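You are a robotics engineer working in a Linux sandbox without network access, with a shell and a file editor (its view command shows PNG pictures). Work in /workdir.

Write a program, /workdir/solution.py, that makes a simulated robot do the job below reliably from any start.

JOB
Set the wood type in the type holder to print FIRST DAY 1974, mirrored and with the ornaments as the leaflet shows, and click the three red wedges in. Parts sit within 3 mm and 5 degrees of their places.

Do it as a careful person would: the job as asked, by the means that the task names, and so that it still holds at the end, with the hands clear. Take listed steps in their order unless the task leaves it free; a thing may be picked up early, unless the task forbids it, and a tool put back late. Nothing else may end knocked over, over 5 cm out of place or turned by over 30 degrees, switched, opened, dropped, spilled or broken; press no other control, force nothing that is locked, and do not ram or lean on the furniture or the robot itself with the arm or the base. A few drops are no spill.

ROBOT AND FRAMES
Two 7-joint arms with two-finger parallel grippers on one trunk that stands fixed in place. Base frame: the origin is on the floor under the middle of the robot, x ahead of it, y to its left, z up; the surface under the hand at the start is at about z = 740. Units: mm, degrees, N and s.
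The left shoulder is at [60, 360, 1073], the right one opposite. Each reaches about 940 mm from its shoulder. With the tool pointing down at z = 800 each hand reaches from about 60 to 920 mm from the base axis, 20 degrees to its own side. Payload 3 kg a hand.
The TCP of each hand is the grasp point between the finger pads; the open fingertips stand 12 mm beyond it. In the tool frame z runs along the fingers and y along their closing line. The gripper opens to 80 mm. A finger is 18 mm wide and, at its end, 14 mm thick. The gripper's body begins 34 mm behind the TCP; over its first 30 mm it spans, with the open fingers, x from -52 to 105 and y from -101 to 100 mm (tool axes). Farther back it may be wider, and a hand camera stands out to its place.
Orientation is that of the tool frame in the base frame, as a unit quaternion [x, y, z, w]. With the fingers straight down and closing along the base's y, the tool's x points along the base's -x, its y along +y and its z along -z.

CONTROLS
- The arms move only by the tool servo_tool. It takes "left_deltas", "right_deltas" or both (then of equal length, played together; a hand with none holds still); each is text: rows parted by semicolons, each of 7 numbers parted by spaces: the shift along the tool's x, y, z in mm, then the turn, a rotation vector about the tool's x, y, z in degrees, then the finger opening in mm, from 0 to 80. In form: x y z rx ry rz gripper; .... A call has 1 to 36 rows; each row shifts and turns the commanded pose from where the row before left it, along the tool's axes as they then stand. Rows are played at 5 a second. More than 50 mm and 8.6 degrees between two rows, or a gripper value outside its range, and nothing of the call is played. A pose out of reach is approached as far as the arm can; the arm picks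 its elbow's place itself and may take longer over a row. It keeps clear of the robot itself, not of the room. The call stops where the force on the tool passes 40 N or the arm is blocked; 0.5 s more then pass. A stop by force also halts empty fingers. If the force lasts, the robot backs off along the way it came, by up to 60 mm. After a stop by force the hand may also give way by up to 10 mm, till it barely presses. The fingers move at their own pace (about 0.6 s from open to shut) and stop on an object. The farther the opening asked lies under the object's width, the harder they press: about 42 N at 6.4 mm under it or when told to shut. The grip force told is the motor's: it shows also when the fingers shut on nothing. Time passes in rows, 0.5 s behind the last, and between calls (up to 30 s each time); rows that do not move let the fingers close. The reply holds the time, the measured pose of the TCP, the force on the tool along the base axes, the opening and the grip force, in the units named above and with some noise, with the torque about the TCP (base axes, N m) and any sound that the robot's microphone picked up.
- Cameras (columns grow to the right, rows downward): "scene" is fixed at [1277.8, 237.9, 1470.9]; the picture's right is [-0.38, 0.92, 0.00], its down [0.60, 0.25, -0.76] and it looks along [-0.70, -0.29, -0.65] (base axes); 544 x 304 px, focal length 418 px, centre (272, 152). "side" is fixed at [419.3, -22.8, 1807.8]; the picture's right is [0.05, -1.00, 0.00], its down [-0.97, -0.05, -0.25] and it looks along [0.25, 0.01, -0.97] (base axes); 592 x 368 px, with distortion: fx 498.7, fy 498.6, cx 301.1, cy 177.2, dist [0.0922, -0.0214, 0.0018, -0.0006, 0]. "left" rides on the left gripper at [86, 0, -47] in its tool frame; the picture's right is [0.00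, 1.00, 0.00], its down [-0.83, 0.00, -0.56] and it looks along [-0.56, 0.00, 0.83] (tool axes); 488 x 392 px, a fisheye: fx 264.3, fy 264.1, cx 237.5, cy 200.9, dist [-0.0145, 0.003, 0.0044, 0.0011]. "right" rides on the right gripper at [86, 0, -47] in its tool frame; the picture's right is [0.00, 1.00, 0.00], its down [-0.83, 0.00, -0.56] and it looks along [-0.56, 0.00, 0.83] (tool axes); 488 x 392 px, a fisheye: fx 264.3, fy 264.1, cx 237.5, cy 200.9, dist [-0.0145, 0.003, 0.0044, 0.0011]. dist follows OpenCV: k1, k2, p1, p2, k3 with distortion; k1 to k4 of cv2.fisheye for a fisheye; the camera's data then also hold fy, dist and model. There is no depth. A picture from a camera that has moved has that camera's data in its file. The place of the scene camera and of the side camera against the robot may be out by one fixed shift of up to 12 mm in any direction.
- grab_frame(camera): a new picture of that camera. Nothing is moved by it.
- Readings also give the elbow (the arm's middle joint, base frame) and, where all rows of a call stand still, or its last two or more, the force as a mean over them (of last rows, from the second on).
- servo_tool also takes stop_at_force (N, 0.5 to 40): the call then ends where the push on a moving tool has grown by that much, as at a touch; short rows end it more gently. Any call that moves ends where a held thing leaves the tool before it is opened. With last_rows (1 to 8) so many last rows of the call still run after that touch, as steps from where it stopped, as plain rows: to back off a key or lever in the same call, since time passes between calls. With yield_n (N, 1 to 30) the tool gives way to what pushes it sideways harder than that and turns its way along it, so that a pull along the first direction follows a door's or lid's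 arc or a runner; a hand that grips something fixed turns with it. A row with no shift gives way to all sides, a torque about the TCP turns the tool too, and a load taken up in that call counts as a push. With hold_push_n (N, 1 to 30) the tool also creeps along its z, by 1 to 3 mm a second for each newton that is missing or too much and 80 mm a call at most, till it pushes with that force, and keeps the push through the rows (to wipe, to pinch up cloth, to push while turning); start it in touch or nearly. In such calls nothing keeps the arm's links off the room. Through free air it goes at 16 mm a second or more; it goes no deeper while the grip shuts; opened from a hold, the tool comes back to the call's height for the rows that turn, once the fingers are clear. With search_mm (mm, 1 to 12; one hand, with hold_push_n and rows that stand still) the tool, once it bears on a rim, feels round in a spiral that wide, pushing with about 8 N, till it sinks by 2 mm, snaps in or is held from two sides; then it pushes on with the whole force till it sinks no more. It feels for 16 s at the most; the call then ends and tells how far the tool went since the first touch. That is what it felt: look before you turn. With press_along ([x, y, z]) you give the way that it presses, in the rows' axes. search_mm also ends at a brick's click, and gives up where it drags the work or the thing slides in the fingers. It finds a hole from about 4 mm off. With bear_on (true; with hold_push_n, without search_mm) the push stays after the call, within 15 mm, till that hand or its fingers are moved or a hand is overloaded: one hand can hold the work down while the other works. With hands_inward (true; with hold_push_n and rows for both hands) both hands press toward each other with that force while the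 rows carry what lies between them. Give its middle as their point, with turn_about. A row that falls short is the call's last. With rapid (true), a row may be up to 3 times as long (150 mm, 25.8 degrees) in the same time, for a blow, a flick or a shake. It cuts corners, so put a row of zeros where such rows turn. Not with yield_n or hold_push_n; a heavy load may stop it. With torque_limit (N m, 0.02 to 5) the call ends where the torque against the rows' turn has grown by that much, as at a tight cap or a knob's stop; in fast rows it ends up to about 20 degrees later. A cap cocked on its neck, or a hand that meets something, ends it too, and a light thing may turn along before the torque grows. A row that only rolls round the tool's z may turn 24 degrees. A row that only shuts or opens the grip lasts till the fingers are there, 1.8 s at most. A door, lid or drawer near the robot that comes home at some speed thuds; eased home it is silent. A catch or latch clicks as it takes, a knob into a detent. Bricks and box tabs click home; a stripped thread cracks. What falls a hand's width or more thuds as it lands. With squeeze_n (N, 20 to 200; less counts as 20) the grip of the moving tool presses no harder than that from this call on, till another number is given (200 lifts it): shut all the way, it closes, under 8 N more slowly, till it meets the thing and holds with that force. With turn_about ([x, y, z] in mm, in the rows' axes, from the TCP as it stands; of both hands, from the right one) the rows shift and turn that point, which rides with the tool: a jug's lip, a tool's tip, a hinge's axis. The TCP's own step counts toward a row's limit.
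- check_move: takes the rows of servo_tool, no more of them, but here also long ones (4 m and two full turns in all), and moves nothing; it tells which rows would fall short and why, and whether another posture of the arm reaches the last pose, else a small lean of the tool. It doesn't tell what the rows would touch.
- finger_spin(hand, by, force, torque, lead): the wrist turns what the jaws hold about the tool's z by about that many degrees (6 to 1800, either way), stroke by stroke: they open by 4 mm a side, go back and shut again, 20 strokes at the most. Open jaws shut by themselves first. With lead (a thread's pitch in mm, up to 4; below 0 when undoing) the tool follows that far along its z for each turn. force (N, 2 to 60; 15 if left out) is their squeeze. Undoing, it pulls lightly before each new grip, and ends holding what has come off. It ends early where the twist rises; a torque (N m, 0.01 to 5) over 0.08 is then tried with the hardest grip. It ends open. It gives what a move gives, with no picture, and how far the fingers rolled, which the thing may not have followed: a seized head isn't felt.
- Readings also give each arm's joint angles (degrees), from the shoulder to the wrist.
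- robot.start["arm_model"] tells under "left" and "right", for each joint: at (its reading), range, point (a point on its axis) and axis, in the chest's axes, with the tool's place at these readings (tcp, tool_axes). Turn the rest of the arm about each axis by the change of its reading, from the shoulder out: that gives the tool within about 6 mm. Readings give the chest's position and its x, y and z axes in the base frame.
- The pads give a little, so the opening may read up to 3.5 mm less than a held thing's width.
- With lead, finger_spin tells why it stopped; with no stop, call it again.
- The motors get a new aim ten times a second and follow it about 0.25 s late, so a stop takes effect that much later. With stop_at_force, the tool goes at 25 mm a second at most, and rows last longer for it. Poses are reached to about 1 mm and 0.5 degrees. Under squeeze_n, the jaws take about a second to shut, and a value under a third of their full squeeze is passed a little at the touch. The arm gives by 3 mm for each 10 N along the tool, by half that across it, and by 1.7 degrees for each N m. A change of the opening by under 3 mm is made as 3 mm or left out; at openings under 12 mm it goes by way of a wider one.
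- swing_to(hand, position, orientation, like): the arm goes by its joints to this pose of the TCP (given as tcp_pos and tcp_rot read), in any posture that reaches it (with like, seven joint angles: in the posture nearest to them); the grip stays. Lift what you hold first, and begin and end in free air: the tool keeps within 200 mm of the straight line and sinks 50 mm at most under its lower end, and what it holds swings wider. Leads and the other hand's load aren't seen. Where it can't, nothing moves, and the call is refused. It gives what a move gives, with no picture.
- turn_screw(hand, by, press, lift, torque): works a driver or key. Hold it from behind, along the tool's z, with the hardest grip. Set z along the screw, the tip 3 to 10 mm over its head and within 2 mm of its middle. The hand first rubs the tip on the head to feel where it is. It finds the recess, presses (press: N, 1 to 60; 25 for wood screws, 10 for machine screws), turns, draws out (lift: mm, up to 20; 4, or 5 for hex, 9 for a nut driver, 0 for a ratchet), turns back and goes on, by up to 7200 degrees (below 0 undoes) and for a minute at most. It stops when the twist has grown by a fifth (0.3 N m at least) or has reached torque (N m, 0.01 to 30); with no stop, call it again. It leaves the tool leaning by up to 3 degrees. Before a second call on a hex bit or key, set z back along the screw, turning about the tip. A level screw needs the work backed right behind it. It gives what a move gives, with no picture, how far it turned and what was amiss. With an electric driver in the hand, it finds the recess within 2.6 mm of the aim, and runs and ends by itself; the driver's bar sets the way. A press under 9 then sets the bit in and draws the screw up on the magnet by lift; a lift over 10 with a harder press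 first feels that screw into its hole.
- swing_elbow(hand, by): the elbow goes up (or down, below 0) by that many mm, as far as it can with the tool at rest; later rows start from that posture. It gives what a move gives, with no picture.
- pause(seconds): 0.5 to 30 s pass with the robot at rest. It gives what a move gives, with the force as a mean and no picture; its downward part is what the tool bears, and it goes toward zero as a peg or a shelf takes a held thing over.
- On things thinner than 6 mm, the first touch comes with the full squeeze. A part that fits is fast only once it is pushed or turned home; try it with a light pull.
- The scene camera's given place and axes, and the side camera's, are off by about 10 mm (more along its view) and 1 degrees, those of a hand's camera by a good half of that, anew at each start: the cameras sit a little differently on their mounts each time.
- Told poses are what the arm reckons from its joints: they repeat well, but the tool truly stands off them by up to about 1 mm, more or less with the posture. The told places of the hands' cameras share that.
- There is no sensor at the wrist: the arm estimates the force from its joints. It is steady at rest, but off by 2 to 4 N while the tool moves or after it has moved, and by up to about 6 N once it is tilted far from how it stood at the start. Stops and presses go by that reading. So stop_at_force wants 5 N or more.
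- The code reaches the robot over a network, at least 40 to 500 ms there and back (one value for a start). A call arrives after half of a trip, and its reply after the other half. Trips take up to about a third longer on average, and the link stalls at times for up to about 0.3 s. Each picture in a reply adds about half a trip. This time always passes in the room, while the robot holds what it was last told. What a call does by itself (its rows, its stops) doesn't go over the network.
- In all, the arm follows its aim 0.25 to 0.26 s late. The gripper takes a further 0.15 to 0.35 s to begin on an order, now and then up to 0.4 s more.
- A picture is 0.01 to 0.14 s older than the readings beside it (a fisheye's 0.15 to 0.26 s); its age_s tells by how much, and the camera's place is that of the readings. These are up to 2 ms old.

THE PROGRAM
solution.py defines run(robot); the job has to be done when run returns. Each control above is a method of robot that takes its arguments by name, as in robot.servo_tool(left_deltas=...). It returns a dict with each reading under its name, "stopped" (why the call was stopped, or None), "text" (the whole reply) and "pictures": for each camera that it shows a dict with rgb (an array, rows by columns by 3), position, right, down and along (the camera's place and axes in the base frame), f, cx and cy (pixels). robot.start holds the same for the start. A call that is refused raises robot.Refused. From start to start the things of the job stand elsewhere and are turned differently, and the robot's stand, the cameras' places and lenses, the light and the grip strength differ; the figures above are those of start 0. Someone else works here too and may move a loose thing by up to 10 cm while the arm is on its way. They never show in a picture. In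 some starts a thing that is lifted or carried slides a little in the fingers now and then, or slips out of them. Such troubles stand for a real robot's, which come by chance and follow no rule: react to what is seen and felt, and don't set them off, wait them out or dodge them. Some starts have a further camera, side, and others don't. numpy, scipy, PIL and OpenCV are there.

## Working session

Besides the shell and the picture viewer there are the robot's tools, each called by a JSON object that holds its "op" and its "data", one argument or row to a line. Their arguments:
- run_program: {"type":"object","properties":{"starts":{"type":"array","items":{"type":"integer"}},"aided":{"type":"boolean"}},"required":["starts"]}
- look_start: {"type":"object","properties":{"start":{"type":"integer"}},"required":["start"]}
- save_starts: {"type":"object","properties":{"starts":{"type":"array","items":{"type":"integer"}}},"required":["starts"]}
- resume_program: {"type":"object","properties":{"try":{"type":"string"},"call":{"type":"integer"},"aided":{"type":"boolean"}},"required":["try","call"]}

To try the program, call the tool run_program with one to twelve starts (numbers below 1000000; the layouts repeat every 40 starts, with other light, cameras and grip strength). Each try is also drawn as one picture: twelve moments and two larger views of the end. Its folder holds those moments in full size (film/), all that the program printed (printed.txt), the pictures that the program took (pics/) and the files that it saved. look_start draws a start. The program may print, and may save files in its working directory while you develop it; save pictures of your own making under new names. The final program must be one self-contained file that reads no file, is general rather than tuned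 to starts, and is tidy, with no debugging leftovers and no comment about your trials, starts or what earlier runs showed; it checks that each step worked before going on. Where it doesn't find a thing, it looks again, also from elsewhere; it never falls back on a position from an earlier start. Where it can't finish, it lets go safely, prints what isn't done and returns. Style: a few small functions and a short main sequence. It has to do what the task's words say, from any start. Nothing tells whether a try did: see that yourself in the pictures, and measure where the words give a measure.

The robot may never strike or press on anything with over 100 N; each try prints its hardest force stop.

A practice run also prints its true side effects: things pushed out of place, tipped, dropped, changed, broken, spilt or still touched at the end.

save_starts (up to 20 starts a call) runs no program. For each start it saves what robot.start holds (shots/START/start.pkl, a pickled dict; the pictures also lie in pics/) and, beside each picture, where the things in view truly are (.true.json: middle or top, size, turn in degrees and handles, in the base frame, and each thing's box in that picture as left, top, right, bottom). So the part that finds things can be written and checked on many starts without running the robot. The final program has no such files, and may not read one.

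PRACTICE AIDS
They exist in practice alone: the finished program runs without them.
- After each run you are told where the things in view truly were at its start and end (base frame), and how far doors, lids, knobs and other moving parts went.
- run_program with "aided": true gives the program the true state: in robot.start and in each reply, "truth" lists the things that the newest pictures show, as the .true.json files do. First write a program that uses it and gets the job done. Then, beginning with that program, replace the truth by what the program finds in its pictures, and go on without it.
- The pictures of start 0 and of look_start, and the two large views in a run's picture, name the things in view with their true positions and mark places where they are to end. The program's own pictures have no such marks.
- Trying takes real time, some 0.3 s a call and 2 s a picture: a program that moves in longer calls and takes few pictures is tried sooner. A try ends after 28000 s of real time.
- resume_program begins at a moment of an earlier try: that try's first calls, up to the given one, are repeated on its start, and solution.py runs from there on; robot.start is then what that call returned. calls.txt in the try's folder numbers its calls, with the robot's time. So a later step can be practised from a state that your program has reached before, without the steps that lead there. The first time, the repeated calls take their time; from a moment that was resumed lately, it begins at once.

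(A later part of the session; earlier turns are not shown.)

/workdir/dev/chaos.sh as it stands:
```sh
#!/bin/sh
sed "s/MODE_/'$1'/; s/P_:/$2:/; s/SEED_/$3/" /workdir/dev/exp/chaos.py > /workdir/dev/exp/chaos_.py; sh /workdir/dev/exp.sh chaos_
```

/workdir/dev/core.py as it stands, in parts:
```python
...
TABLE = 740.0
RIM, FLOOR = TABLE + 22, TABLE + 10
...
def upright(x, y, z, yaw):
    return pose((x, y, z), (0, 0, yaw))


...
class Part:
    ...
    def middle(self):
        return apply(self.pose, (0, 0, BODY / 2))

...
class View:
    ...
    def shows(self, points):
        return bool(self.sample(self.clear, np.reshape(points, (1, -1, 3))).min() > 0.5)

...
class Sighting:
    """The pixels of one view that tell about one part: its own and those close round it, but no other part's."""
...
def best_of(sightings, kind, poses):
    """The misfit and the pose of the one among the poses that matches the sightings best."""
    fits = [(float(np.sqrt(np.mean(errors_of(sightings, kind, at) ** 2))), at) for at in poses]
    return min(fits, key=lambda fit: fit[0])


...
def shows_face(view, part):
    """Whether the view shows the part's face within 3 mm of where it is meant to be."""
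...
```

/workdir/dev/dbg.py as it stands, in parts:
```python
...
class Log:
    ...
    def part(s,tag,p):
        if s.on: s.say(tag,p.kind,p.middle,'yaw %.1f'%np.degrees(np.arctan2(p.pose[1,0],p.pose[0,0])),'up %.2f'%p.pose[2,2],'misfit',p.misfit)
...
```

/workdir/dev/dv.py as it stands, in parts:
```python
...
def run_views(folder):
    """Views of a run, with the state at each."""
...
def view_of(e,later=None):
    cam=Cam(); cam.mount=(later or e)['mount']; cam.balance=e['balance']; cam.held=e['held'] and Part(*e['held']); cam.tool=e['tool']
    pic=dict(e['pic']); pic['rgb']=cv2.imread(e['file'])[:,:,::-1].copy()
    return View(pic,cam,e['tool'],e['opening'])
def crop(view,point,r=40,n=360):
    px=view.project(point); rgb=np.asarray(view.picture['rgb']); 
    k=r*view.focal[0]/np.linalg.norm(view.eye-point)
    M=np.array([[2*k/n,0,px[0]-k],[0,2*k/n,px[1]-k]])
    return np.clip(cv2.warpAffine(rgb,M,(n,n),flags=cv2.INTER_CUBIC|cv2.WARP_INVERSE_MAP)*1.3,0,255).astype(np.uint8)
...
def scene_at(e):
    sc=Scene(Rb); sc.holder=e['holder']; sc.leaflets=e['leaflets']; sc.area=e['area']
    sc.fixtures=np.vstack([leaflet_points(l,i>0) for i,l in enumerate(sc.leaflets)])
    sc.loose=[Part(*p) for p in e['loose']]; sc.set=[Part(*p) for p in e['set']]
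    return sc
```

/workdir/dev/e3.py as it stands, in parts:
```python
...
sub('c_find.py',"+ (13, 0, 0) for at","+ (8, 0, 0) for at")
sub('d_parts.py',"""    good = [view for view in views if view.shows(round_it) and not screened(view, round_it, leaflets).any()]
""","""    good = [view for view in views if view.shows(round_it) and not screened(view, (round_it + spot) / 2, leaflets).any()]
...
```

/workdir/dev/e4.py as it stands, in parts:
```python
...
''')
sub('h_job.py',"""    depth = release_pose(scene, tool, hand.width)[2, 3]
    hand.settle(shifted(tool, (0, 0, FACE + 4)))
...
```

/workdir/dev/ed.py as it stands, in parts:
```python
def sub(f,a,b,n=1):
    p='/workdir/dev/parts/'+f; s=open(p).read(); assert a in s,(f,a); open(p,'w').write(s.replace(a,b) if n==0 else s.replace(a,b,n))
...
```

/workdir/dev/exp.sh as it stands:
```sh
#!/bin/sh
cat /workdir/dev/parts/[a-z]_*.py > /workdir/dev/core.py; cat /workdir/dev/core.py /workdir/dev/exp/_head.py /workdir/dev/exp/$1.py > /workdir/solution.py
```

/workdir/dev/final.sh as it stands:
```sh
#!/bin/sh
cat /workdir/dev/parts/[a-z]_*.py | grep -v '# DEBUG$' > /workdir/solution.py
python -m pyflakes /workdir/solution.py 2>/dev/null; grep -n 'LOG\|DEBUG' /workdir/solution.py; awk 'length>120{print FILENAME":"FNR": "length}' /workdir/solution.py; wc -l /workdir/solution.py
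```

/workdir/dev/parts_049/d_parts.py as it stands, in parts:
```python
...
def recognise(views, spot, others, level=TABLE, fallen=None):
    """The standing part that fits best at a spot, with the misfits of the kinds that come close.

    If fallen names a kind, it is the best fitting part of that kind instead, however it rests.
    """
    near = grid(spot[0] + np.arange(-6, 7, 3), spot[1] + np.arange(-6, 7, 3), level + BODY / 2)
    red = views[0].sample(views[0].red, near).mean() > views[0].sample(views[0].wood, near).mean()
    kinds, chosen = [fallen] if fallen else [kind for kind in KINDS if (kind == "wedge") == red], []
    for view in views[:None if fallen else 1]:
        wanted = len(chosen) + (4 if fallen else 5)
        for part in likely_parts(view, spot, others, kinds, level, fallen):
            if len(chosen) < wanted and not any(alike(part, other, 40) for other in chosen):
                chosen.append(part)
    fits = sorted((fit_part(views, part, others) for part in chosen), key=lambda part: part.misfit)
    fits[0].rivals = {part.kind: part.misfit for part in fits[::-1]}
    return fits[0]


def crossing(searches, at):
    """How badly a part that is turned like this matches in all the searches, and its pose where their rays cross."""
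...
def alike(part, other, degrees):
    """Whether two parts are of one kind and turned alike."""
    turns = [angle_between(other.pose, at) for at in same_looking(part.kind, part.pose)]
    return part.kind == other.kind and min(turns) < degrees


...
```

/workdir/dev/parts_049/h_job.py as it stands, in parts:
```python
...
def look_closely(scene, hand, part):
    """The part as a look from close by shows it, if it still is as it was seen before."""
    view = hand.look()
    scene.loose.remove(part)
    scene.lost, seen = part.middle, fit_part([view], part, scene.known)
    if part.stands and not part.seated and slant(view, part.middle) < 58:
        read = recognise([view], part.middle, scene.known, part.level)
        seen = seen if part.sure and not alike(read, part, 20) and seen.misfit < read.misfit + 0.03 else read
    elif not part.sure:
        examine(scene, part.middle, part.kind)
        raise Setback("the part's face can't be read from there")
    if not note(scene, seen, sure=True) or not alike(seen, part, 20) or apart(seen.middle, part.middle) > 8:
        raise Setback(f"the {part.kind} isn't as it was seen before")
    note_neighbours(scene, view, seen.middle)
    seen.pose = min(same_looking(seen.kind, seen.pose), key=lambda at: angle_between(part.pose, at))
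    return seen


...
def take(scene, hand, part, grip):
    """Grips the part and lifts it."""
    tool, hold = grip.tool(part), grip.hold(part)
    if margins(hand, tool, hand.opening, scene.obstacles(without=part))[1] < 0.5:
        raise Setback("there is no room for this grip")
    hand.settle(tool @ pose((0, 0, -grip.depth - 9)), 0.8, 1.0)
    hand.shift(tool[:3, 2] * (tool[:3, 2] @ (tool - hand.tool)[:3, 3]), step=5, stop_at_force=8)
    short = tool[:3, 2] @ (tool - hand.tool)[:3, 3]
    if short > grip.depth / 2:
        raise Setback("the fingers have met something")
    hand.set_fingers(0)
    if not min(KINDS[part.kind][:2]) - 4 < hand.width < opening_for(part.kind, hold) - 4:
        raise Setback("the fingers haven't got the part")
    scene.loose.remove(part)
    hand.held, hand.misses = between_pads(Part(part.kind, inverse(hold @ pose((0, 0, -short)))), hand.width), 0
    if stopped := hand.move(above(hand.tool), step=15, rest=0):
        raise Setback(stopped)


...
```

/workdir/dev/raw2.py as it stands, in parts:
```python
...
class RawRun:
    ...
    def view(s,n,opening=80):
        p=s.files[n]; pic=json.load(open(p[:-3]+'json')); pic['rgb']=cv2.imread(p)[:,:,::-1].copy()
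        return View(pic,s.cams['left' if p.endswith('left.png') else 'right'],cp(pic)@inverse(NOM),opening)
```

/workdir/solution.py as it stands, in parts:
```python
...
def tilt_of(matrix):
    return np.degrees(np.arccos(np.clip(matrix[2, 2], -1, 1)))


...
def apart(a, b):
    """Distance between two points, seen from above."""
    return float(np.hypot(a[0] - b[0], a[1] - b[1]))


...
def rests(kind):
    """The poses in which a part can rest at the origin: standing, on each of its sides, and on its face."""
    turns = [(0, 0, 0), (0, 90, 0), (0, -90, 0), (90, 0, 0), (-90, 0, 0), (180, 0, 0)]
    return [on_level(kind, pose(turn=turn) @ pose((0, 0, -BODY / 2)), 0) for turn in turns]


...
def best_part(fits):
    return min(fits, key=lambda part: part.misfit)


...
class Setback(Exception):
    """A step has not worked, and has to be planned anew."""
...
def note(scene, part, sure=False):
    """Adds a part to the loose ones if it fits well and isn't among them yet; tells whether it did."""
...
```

```bash
cd /workdir/dev; sed -n '545,582p' /workdir/runs/049_start223/debug.txt | grep "note" | cut -c1-90; cat > t105.py <<'EOF'
from raw2 import *
r=RawRun('046_start1023',upright(685,-13,RIM,-93))
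w=Part('wedge',upright(578.2,-136.3,TABLE,89.3)); out=[]
for n in sorted(r.files):
    if n==0: continue
    v=r.view(n)
    if np.linalg.norm(v.eye-w.middle)<300 and v.shows(w.corners):
        s=Sighting(v,w); out.append((n,round(best_of([s],'wedge',[w.pose])[0],2)))
print(out)
EOF
python t105.py | tail -1
```

```text
1398 note 9 [606.49 246.63 750.2 ] yaw -0.9 up 1.00 misfit 0.08
1513 note 9 [ 605.95 -118.3   750.2 ] yaw -63.8 up 1.00 misfit 0.12
1533 note 9 [ 605.68 -118.21  750.2 ] yaw -63.3 up 1.00 misfit 0.11
1534 note wedge [ 574.87 -158.06  750.2 ] yaw -0.4 up 1.00 misfit 0.15
[(36, 0.04), (43, 0.08), (45, 0.09), (50, 0.12), (55, 0.11), (57, 0.12), (65, 0.12), (73, 0.13), (76, 0.14), (102, 0.09), (136, 0.12), (145, 0.14), (155, 0.13), (164, 0.11), (206, 0.15), (259, 0.12), (332, 0.08), (385, 0.15), (399, 0.11), (402, 0.13), (484, 0.13), (492, 0.13), (567, 0.04), (622, 0.17), (649, 2.88), (671, 3.01), (697, 2.92), (708, 2.79), (714, 2.76), (720, 2.26), (724, 3.11), (738, 3.48)]
```

```bash
cd /workdir/dev; python - <<'EOF'
from ed import *
sub('d_parts.py','''    fits[0].rivals = {part.kind: part.misfit for part in fits[::-1]}
    return fits[0]
''','''    fits[0].rivals = {part.kind: part.misfit for part in fits[::-1]}
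    if red and not fallen and fits[0].misfit > 0.1:
        return best_part([fits[0], recognise(views, spot, others, level, "wedge")])
    return fits[0]
''')
sub('d_parts.py','''    If fallen names a kind, it is the best fitting part of that kind instead, however it rests.
''','''    If fallen names a kind, it is the best fitting part of that kind instead, however it rests. A wedge has no
    face to tell that it stands, so the other rests are tried where it fits less than very well.
''')
sub('h_job.py','''    if not note(scene, seen, sure=True) or not alike(seen, part, 20) or apart(seen.middle, part.middle) > 8:
''','''    if not alike(seen, part, 20) or apart(seen.middle, part.middle) > 8 or not note(scene, seen, sure=True):
        LOG.part("UNLIKE", seen)  # DEBUG
''')
sub('h_job.py','''        raise Setback("there is no room for this grip")
''','''        raise Setback("there is no room for this grip")
    scene.loose.remove(part)
''')
sub('h_job.py','''        raise Setback("the fingers haven't got the part")
    scene.loose.remove(part)
''','''        raise Setback("the fingers haven't got the part")
''')
EOF
sh build.sh; sh final.sh; grep -n "def take(" -A20 /workdir/solution.py; cat > t106.py <<'EOF'
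from dv import *
E={e['n']:e for e in run_views('/workdir/runs/049_start223')}
for n in (164,166,168,170,191,193,199,201,230):
    sc=scene_at(E[n]); p=min([p for p in sc.loose if p.kind=='wedge'],key=lambda p:apart(p.middle,E[n]['tool'][:3,3])); sc.loose.remove(p)
    r=recognise([view_of(E[n])],p.middle,sc.known); print(n,r.middle,tilt_of(r.pose).round(),round(r.misfit,2))
EOF
python t106.py; grep -h "note wedge" /workdir/runs/04[1-5]*/debug.txt | awk '{print $NF}' | sort | uniq -c | tr '\n' ';'
```

```text
1841 /workdir/solution.py
1519:def take(scene, hand, part, grip):
1520-    """Grips the part and lifts it."""
1521-    tool, hold = grip.tool(part), grip.hold(part)
1522-    if margins(hand, tool, hand.opening, scene.obstacles(without=part))[1] < 0.5:
1523-        raise Setback("there is no room for this grip")
1524-    scene.loose.remove(part)
1525-    hand.settle(tool @ pose((0, 0, -grip.depth - 9)), 0.8, 1.0)
1526-    hand.shift(tool[:3, 2] * (tool[:3, 2] @ (tool - hand.tool)[:3, 3]), step=5, stop_at_force=8)
1527-    short = tool[:3, 2] @ (tool - hand.tool)[:3, 3]
1528-    if short > grip.depth / 2:
1529-        raise Setback("the fingers have met something")
1530-    hand.set_fingers(0)
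1531-    if not min(KINDS[part.kind][:2]) - 4 < hand.width < opening_for(part.kind, hold) - 4:
1532-        raise Setback("the fingers haven't got the part")
1533-    hand.held, hand.misses = between_pads(Part(part.kind, inverse(hold @ pose((0, 0, -short)))), hand.width), 0
1534-    if stopped := hand.move(above(hand.tool), step=15, rest=0):
1535-        raise Setback(stopped)
1536-
1537-
1538-def fetch(scene, part, place):
1539-    """Takes a part up for a place; gives the hand that holds it."""
164 [ 589.87 -153.77  750.5 ] 180.0 0.17
166 [ 581.55 -157.38  750.3 ] 90.0 0.06
168 [ 581.9  -158.09  750.5 ] 180.0 0.11
170 [ 578.35 -158.44  747.  ] 90.0 0.04
191 [ 573.92 -158.86  750.5 ] 180.0 0.09
193 [ 577.82 -158.77  747.  ] 90.0 0.04
199 [ 577.02 -161.73  750.5 ] 180.0 0.08
201 [ 577.18 -157.44  747.  ] 90.0 0.03
230 [560.97   2.92 747.  ] 90.0 0.04
      1 0.02;     11 0.03;     56 0.04;     47 0.05;     24 0.06;      5 0.07;      1 0.08;      1 9.00;
```

```bash
cd /workdir/dev; cp -r parts parts_050; sh chaos.sh mix 0.3 11
```

```text
(no output)
```

{"op": "run_program", "data": {
  "starts": [233,228,226,221]
}}

```text
start 233: the program ran to its end; ended at 1240 s after 273 calls; force stops 0; side effects: none; picture: runs/050_start233/film.png
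truly, at the start (base frame, mm): type holder middle [549.0, 124.0, 751.0], turned 11.0 degrees; letter f type middle [730.0, 46.0, 752.0], turned 29.0 degrees; letter i type middle [646.0, -31.0, 752.0], turned 79.0 degrees; letter r type middle [774.0, 266.0, 752.0], turned 8.0 degrees; letter s type middle [786.0, -188.0, 752.0], turned -72.0 degrees; letter t type middle [751.0, 351.0, 752.0], turned 151.0 degrees; letter d type middle [742.0, 202.0, 752.0], turned 121.0 degrees; letter a type middle [885.0, -112.0, 752.0], turned 148.0 degrees; letter y type middle [827.0, 217.0, 752.0], turned -163.0 degrees; post horn type middle [781.0, 3.0, 752.0], turned 59.0 degrees; star type middle [725.0, 312.0, 752.0], turned -81.0 degrees; figure one type middle [720.0, -152.0, 752.0], turned -43.0 degrees; figure nine type middle [888.0, 442.0, 752.0], turned 93.0 degrees; figure seven type middle [685.0, 301.0, 752.0], turned 15.0 degrees; figure four type middle [526.0, 411.0, 752.0], turned 19.0 degrees; star type middle [769.0, 151.0, 752.0], turned 152.0 degrees
truly, at the end (base frame, mm): type holder middle [549.0, 124.0, 751.0], turned 11.0 degrees; letter f type middle [488.0, 107.0, 756.0], turned 108.0 degrees; letter i type middle [646.0, -31.0, 752.0], turned 79.0 degrees; letter r type middle [774.0, 266.0, 752.0], turned 8.0 degrees; letter s type middle [786.0, -188.0, 752.0], turned -72.0 degrees; letter t type middle [751.0, 351.0, 752.0], turned 151.0 degrees; letter d type middle [742.0, 202.0, 752.0], turned 121.0 degrees; letter a type middle [885.0, -112.0, 752.0], turned 148.0 degrees; letter y type middle [827.0, 217.0, 752.0], turned -163.0 degrees; post horn type middle [781.0, 3.0, 752.0], turned 59.0 degrees; star type middle [725.0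, 312.0, 752.0], turned -81.0 degrees; figure one type middle [720.0, -152.0, 752.0], turned -43.0 degrees; figure nine type middle [888.0, 442.0, 752.0], turned 93.0 degrees; figure seven type middle [685.0, 301.0, 752.0], turned 15.0 degrees; figure four type middle [526.0, 411.0, 752.0], turned 19.0 degrees; star type middle [769.0, 151.0, 752.0], turned 152.0 degrees
While setting the F: dropped.
While setting the F: the F can't be gripped where it is.
While setting the F: the F can't be gripped where it is.
While setting the F: the F can't be gripped where it is.
While setting the F: the F can't be gripped where it is.
While setting the F: the F can't be gripped where it is.
While setting the F: the F can't be gripped where it is.
While setting the F: the F can't be gripped where it is.
While setting the F: the F can't be gripped where it is.
While setting the F: the F can't be gripped where it is.
While setting the F: the F can't be gripped where it is.
While setting the F: the F can't be gripped where it is.
While setting the F: the F can't be gripped where it is.
While setting the F: the F can't be gripped where it is.
While setting the F: the F can't be gripped where it is.
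While setting the F: the F can't be gripped where it is.
While setting the F: the F can't be gripped where it is.
While setting the F: the F can't be gripped where it is.
While setting the F: the F can't be gripped where it is.
While setting the F: the F can't be gripped where it is.
Not done: setting the F has failed. Still to be set: ['F', 'I', 'R', 'S', 'T', 'D', 'A', 'Y', 'horn', 'star', '1', '9', '7', '4', 'star', 'waves', 'wedge', 'wedge', 'wedge']

start 228: the program ran to its end; ended at 2139 s after 883 calls; force stops 0; side effects: none; picture: runs/050_start228/film.png
truly, at the start (base frame, mm): type holder middle [575.0, 41.0, 751.0], turned -6.0 degrees; letter f type middle [600.0, -219.0, 752.0], turned -127.0 degrees; letter i type middle [524.0, 202.0, 752.0], turned -58.0 degrees; letter r type middle [619.0, 174.0, 752.0], turned 59.0 degrees; letter s type middle [794.0, -31.0, 752.0], turned 16.0 degrees; letter t type middle [790.0, 59.0, 752.0], turned 106.0 degrees; letter d type middle [617.0, -72.0, 752.0], turned 128.0 degrees; letter a type middle [715.0, 34.0, 752.0], turned -87.0 degrees; letter y type middle [746.0, 190.0, 752.0], turned 124.0 degrees; post horn type middle [692.0, -153.0, 752.0], turned 7.0 degrees; star type middle [669.0, 273.0, 752.0], turned -88.0 degrees; figure one type middle [566.0, 221.0, 752.0], turned 15.0 degrees; figure nine type middle [592.0, 332.0, 752.0], turned 76.0 degrees; figure seven type middle [805.0, 209.0, 752.0], turned -145.0 degrees; figure four type middle [929.0, 410.0, 752.0], turned 98.0 degrees; star type middle [693.0, 195.0, 752.0], turned -69.0 degrees
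truly, at the end (base frame, mm): type holder middle [575.0, 41.0, 751.0], turned -6.0 degrees; letter f type middle [636.0, 68.0, 762.0], turned -6.0 degrees; letter i type middle [625.0, 70.0, 762.0], turned -6.0 degrees; letter r type middle [612.0, 71.0, 762.0], turned -6.0 degrees; letter s type middle [598.0, 73.0, 762.0], turned -5.0 degrees; letter t type middle [578.0, 75.0, 762.0], turned -6.0 degrees; letter d type middle [639.0, 35.0, 762.0], turned -6.0 degrees; letter a type middle [622.0, 36.0, 762.0], turned -6.0 degrees; letter y type middle [605.0, 38.0, 762.0], turned -6.0 degrees; post horn type middle [579.0, 41.0, 762.0], turned -6.0 degrees; star type middle [636.0, 1.0, 762.0], turned -6.0 degrees; figure one type middle [624.0, 56.0, 776.0], turned 84.0 degrees; figure nine type middle [592.0, 332.0, 752.0], turned 76.0 degrees; figure seven type middle [805.0, 209.0, 752.0], turned -145.0 degrees; figure four type middle [929.0, 410.0, 752.0], turned 98.0 degrees; star type middle [520.0, -80.0, 752.0], turned -141.0 degrees
While setting the I: dropped.
While setting the R: dropped.
While setting the D: dropped.
While setting the A: dropped.
While setting the horn: dropped.
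While setting the star: dropped.
While setting the 1: dropped.
While setting the 1: the 1 isn't as it was seen before.
While setting the 1: the 1 isn't as it was seen before.
While setting the 1: the 1 isn't as it was seen before.
While setting the 1: the 1 isn't as it was seen before.
Not done: a 1 can't be found. Still to be set: ['1', '9', '7', '4', 'star', 'waves', 'wedge', 'wedge', 'wedge']

start 226: the program ran to its end; ended at 1961 s after 923 calls; force stops 0; side effects: none; picture: runs/050_start226/film.png
truly, at the start (base frame, mm): type holder middle [676.0, 112.0, 751.0], turned -88.0 degrees; letter f type middle [689.0, -103.0, 752.0], turned 105.0 degrees; letter i type middle [607.0, -72.0, 752.0], turned 15.0 degrees; letter r type middle [701.0, 278.0, 752.0], turned 128.0 degrees; letter s type middle [880.0, -194.0, 752.0], turned 158.0 degrees; letter t type middle [612.0, 294.0, 752.0], turned -104.0 degrees; letter d type middle [742.0, 268.0, 752.0], turned -86.0 degrees; letter a type middle [534.0, -186.0, 752.0], turned 47.0 degrees; letter y type middle [775.0, 328.0, 752.0], turned 122.0 degrees; post horn type middle [778.0, 57.0, 752.0], turned 27.0 degrees; star type middle [558.0, 392.0, 752.0], turned 20.0 degrees; figure one type middle [588.0, -110.0, 752.0], turned 134.0 degrees; figure nine type middle [492.0, 391.0, 752.0], turned -130.0 degrees; figure seven type middle [537.0, 142.0, 752.0], turned -107.0 degrees; figure four type middle [464.0, 181.0, 752.0], turned 56.0 degrees; star type middle [577.0, 176.0, 752.0], turned -64.0 degrees
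truly, at the end (base frame, mm): type holder middle [675.0, 111.0, 751.0], turned -87.0 degrees; letter f type middle [711.0, 55.0, 762.0], turned -87.0 degrees; letter i type middle [710.0, 67.0, 762.0], turned -87.0 degrees; letter r type middle [710.0, 79.0, 762.0], turned -87.0 degrees; letter s type middle [709.0, 94.0, 762.0], turned 93.0 degrees; letter t type middle [708.0, 109.0, 762.0], turned -87.0 degrees; letter d type middle [678.0, 48.0, 762.0], turned -87.0 degrees; letter a type middle [677.0, 64.0, 762.0], turned -87.0 degrees; letter y type middle [676.0, 81.0, 762.0], turned -87.0 degrees; post horn type middle [675.0, 106.0, 762.0], turned -87.0 degrees; star type middle [641.0, 115.0, 762.0], turned -88.0 degrees; figure one type middle [644.0, 57.0, 762.0], turned -87.0 degrees; figure nine type middle [643.0, 70.0, 762.0], turned -87.0 degrees; figure seven type middle [642.0, 84.0, 762.0], turned -87.0 degrees; figure four type middle [641.0, 99.0, 762.0], turned -87.0 degrees; star type middle [645.0, 43.0, 762.0], turned -87.0 degrees
While setting the F: the F has slipped out of the fingers.
While setting the F: the F isn't as it was seen before.
While setting the F: dropped.
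While setting the F: the F has slipped out of the fingers.
While setting the R: dropped.
While setting the S: the part's face can't be read from there.
While setting the D: dropped.
While setting the A: dropped.
While setting the star: the part's face can't be read from there.
While setting the 7: dropped.
While setting the 4: dropped.
While setting the waves: dropped.
The type is set and the three wedges have clicked in.

start 221: the program ran to its end; ended at 1547 s after 818 calls; force stops 0; side effects: none; picture: runs/050_start221/film.png
truly, at the start (base frame, mm): type holder middle [751.0, 75.0, 751.0], turned 97.0 degrees; letter f type middle [586.0, 29.0, 752.0], turned -75.0 degrees; letter i type middle [855.0, 167.0, 752.0], turned 124.0 degrees; letter r type middle [620.0, 283.0, 752.0], turned -105.0 degrees; letter s type middle [519.0, 2.0, 752.0], turned -128.0 degrees; letter t type middle [820.0, 213.0, 752.0], turned -147.0 degrees; letter d type middle [633.0, 103.0, 752.0], turned 99.0 degrees; letter a type middle [841.0, -251.0, 752.0], turned -98.0 degrees; letter y type middle [574.0, 87.0, 752.0], turned -51.0 degrees; post horn type middle [854.0, 27.0, 752.0], turned -154.0 degrees; star type middle [689.0, 336.0, 752.0], turned 8.0 degrees; figure one type middle [456.0, -89.0, 752.0], turned 40.0 degrees; figure nine type middle [812.0, 466.0, 752.0], turned 84.0 degrees; figure seven type middle [624.0, 149.0, 752.0], turned -115.0 degrees; figure four type middle [564.0, 333.0, 752.0], turned -172.0 degrees; star type middle [746.0, 246.0, 752.0], turned -77.0 degrees
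truly, at the end (base frame, mm): type holder middle [752.0, 75.0, 751.0], turned 97.0 degrees; letter f type middle [712.0, 128.0, 762.0], turned 97.0 degrees; letter i type middle [713.0, 117.0, 762.0], turned 97.0 degrees; letter r type middle [714.0, 104.0, 762.0], turned 97.0 degrees; letter s type middle [716.0, 90.0, 762.0], turned -83.0 degrees; letter t type middle [718.0, 75.0, 762.0], turned 97.0 degrees; letter d type middle [744.0, 138.0, 762.0], turned 97.0 degrees; letter a type middle [746.0, 121.0, 762.0], turned 98.0 degrees; letter y type middle [748.0, 104.0, 762.0], turned 97.0 degrees; post horn type middle [751.0, 80.0, 762.0], turned 97.0 degrees; star type middle [776.0, 145.0, 762.0], turned -83.0 degrees; figure one type middle [779.0, 131.0, 762.0], turned 97.0 degrees; figure nine type middle [780.0, 119.0, 762.0], turned 97.0 degrees; figure seven type middle [782.0, 105.0, 762.0], turned 97.0 degrees; figure four type middle [784.0, 90.0, 762.0], turned 97.0 degrees; star type middle [786.0, 74.0, 762.0], turned -83.0 degrees
While setting the F: dropped.
While setting the A: dropped.
While setting the Y: dropped.
While setting the waves: dropped.
While setting the wedge: dropped.
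The type is set and the three wedges have clicked in.
```

```bash
cd /workdir/dev; sh final.sh; f() { grep -v "  move\| holder \[" | sed 's/ elbow.*//; s/Grip(heading=/(/; s/pitch=\|roll=\|depth=\|ahead=\|aside=//g; s/\(\.[0-9][0-9]\)[0-9]*/\1/g' | awk '/ view /{v=$3; next} {print "v" v, $0}' | cut -c1-95; }
cat /workdir/runs/050_start233/debug.txt | f | sed -n '/DROP/,$p' | head -7;  cat /workdir/runs/050_start228/debug.txt | f | sed -n '/DROP 1/,$p' | grep -v "note [^1]" | head -24
cat > t107.py <<'EOF'
from dv import *
ims=[]
for run,pt in (('050_start233',(488,107,758.)),('050_start228',(624,56,776.))):
    E=run_views('/workdir/runs/'+run); pt=np.array(pt)
    k=[i for i,e in enumerate(E) if e['held']][-1]
    near=[e for e in E[k+1:] if np.linalg.norm(view_of(e).eye-pt)<165 and view_of(e).shows(pt)][:4] 
    print(run,[e['n'] for e in near])
    ims.append(np.hstack([crop(view_of(e),pt,42,260) for e in near]))
cv2.imwrite('/workdir/view/a.png',np.vstack(ims)[:,:,::-1])
EOF
python t107.py
```

```text
1841 /workdir/solution.pyTraceback (most recent call last):
  File "/workdir/dev/t107.py", line 5, in <module>
    k=[i for i,e in enumerate(E) if e['held']][-1]
      ~~~~~~~~~~~~~~~~~~~~~~~~~~~~~~~~~~~~~~~~^^^^
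IndexError: list index out of range
```

View /workdir/view/a.png

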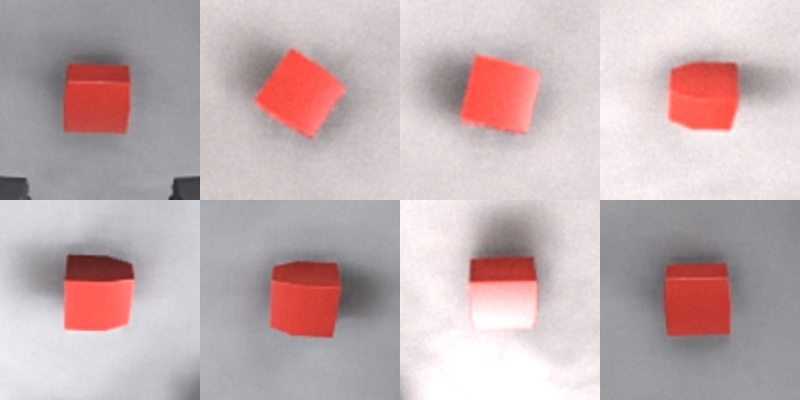

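```bash
cd /workdir/dev; f() { grep -a -v "  move\| holder \[ *[0-9.]* *[-0-9.]* *[0-9.]* *\] yaw" | sed 's/ elbow.*//; s/Grip(heading=/(/; s/pitch=\|roll=\|depth=\|ahead=\|aside=//g; s/\(\.[0-9][0-9]\)[0-9]*/\1/g' | awk '/ view /{v=$3; next} {print "v" v, $0}' | cut -c1-95; }
cat /workdir/runs/050_start233/debug.txt | f | sed -n '/DROP/,$p' | head -6;  cat /workdir/runs/050_start228/debug.txt | f | sed -n '/DROP 1/,$p' | grep -v "note [^1]" | head -22
cat > t107.py <<'EOF'
from dv import *
ims=[]
for run,pt,k in (('050_start233',(488,107,758.),-30),('050_start228',(624,56,776.),-170)):
    E=run_views('/workdir/runs/'+run); pt=np.array(pt)
    if '228' in run: E=[e for e in E if len(e['set'])==10][3:]
    else: E=E[k:]
    near=[]
    for e in E:
        if len(near)<4 and np.linalg.norm(e['tool'][:3,3]-pt)<130 and view_of(e).shows(pt): near.append(e)
    print(run,[e['n'] for e in near])
    ims.append(np.hstack([crop(view_of(e),pt,42,260) for e in near]))
cv2.imwrite('/workdir/view/a.png',np.vstack(ims)[:,:,::-1])
EOF
python t107.py
```

```text
v30  209 DROP F holder [501.81 117.76 790.2 ] [-48.32   3.59  28.2 ]
v30  209 SETBACK dropped
v35  243 examined F [489.97 106.34 756.5 ] yaw 105.5 up 0.00 misfit 0.03
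v35  243 note F [489.97 106.34 756.5 ] yaw 105.5 up 0.00 misfit 0.03
v35  342 SETBACK the F can't be gripped where it is
v40  393 examined F [490.06 106.26 756.5 ] yaw 105.3 up 0.00 misfit 0.04
v114 1210 DROP 1 holder [608.87  57.69 792.9 ] [31.8  19.48 30.85]
v114 1210 SETBACK dropped
v119 1238 examined 1 [655.84 194.32 745.8 ] yaw 99.7 up 0.00 misfit 0.15
v119 1254 note 1 [655.06 194.55 749.03] yaw -106.3 up -0.03 misfit 0.05
v119 1255 approach 1 left (90, 23, 0, 5, -3, 0.0) 0
v120 1272 note 1 [654.12 198.57 749.03] yaw -107.3 up -0.03 misfit 0.25
v120 1272 UNLIKE 1 [654.12 198.57 749.03] yaw -107.3 up -0.03 misfit 0.25
v120 1272 SETBACK the 1 isn't as it was seen before
v120 1273
v125 1299 examined 1 [656.05 194.3  745.8 ] yaw 100.4 up 0.00 misfit 0.16
v125 1314 note 1 [655.07 194.42 749.56] yaw -108.3 up -0.03 misfit 0.06
v125 1314 approach 1 left (90, 23, 0, 5, -3, 0.0) 1
v126 1328 note 1 [654.19 199.28 749.56] yaw -109.7 up -0.03 misfit 0.25
v126 1328 UNLIKE 1 [654.19 199.28 749.56] yaw -109.7 up -0.03 misfit 0.25
v126 1328 SETBACK the 1 isn't as it was seen before
v131 1355 examined 1 [655.73 194.32 745.8 ] yaw 100.2 up 0.00 misfit 0.15
v131 1371 note 1 [655.02 194.48 749.04] yaw -108.7 up -0.03 misfit 0.06
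v131 1372 approach 1 left (90, 23, 0, 2.5, -3, 0.0) 2
v131 1372 approach 1 left (90, 23, 0, 5, -3, 0.0) 2
v131 1372 approach 1 left (90, 23, 0, 7.5, -3, 0.0) 2
v131 1372 approach 1 left (90, 18, 0, 5, -3, 0.0) 2
v131 1372 approach 1 left (90, 18, 0, 7.5, -3, 0.0) 2
050_start233 [98, 99, 100, 103]
050_start228 [118, 124, 130, 155]
```

View /workdir/view/a.png

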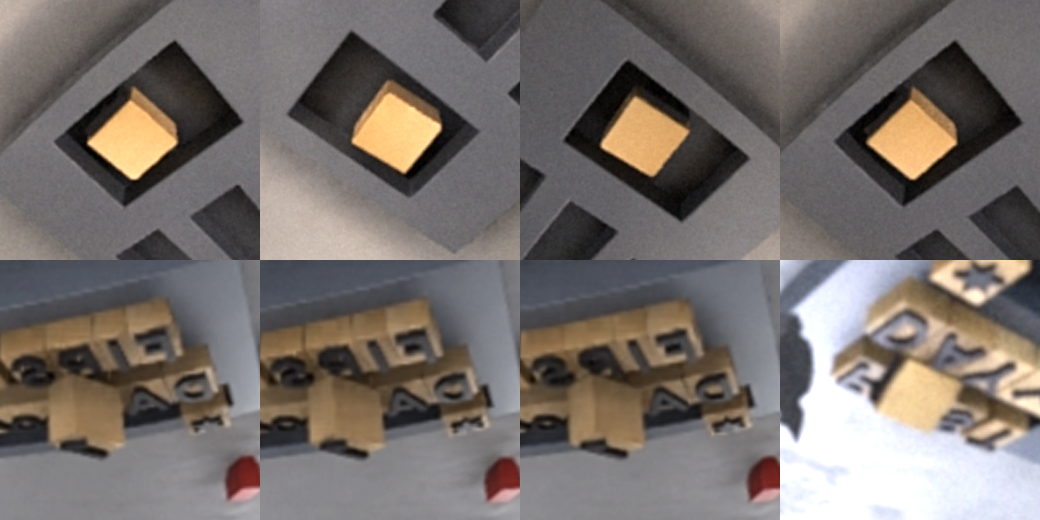

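```bash
cd /workdir/dev; cat > t108.py <<'EOF'
from dv import *
E={e['n']:e for e in run_views('/workdir/runs/050_start228')}
pt=np.array([655,194,750.])
first=next(n for n in E if E[n]['loose'])
print([(p[0],Part(*p).middle.round().tolist()) for p in E[first]['loose'] if apart(Part(*p).middle,pt)<70 or p[0] in ('E','L','2')])
print([(p[0],Part(*p).middle.round().tolist()) for p in E[115]['loose'] if apart(Part(*p).middle,pt)<70 or p[0] in ('E','L','2')])
cv2.imwrite('/workdir/view/a.png',np.hstack([crop(view_of(E[n]),pt,45,220) for n in (115,117,118,119,120)])[:,:,::-1])
for n in (115,116):
    sc=scene_at(E[n+1]); v=view_of(E[n]); print(n,[(p.kind,shows_face(v,p)) for p in sc.seated])
EOF
python t108.py
```

```text
[('L', [665.0, 371.0, 750.0]), ('star', [693.0, 196.0, 750.0]), ('E', [665.0, -59.0, 750.0]), ('2', [785.0, -124.0, 750.0]), ('R', [619.0, 174.0, 750.0])]
[('L', [665.0, 371.0, 750.0]), ('E', [665.0, -59.0, 750.0]), ('2', [785.0, -124.0, 750.0])]
115 [('F', True), ('I', True), ('R', True), ('S', True), ('T', True), ('D', True), ('A', True), ('Y', True), ('horn', True), ('star', True)]
116 [('F', True), ('I', True), ('R', True), ('S', True), ('T', True), ('D', True), ('A', True), ('Y', False), ('horn', True), ('star', True)]
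```

View /workdir/view/a.png

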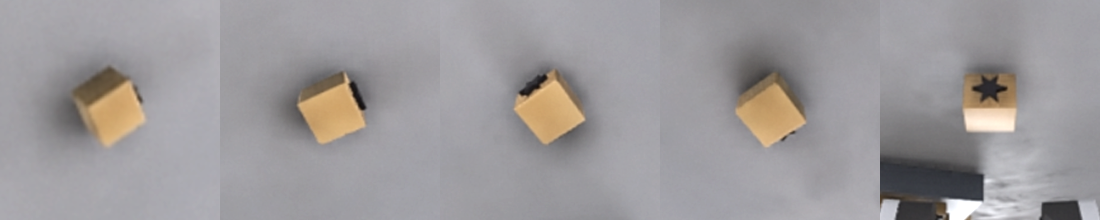

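```bash
cd /workdir/dev; ls; wc -l parts/*.py; cat final.sh; ls /workdir
```

```text
__pycache__
ba.pkl
build.sh
cal0.pkl
cal_12.pkl
cal_16.pkl
cal_32.pkl
cal_33.pkl
cal_5.pkl
chaos.sh
cont.sh
core.py
dbg.py
dv.py
e1.py
e2.py
e3.py
e4.py
ed.py
ends.py
exp
exp.sh
final.sh
final_043.py
final_046.py
final_047.py
fits0.pkl
fits1.pkl
geo.py
kick.py
layouts.pkl
measure.py
measure2.py
mv.py
old_core.py
p1.py
p2.py
p3.py
p4.py
parts
parts_020
parts_024
parts_028
parts_030
parts_034
parts_042
parts_043
parts_045
parts_047
parts_049
parts_050
pics.py
raw.py
raw2.py
rep.sh
sheet.py
summ.py
t1.py
t10.py
t100.py
t101.py
t102.py
t103.py
t104.py
t105.py
t106.py
t107.py
t108.py
t11.py
t12.py
t13.py
t14.py
t15.py
t16.py
t17.py
t18.py
t19.py
t2.py
t20.py
t21.py
t22.py
t3.py
t30.py
t31.py
t32.py
t33.py
t34.py
t35.py
t4.py
t40.py
t41.py
t42.py
t43.py
t44.py
t45.py
t46.py
t47.py
t48.py
t5.py
t50.py
t51.py
t52.py
t53.py
t54.py
t55.py
t56.py
t57.py
t6.py
t60.py
t61.py
t62.py
t63.py
t64.py
t65.py
t66.py
t67.py
t68.py
t69.py
t7.py
t70.py
t71.py
t72.py
t73.py
t74.py
t75.py
t8.py
t80.py
t81.py
t82.py
t9.py
t90.py
t91.py
t92.py
t93.py
t94.py
t95.py
t96.py
t97.py
t98.py
t99.py
unused.py
  219 parts/a_things.py
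  206 parts/b_view.py
  179 parts/c_find.py
  115 parts/d_parts.py
  192 parts/e_hand.py
  360 parts/f_scene.py
  209 parts/g_plan.py
  391 parts/h_job.py
 1871 total
#!/bin/sh
cat /workdir/dev/parts/[a-z]_*.py | grep -v '# DEBUG$' > /workdir/solution.py
python -m pyflakes /workdir/solution.py 2>/dev/null; grep -n 'LOG\|DEBUG' /workdir/solution.py; awk 'length>120{print FILENAME":"FNR": "length}' /workdir/solution.py; wc -l /workdir/solution.py
dev
pics
runs
shots
solution.py
start0
view
```

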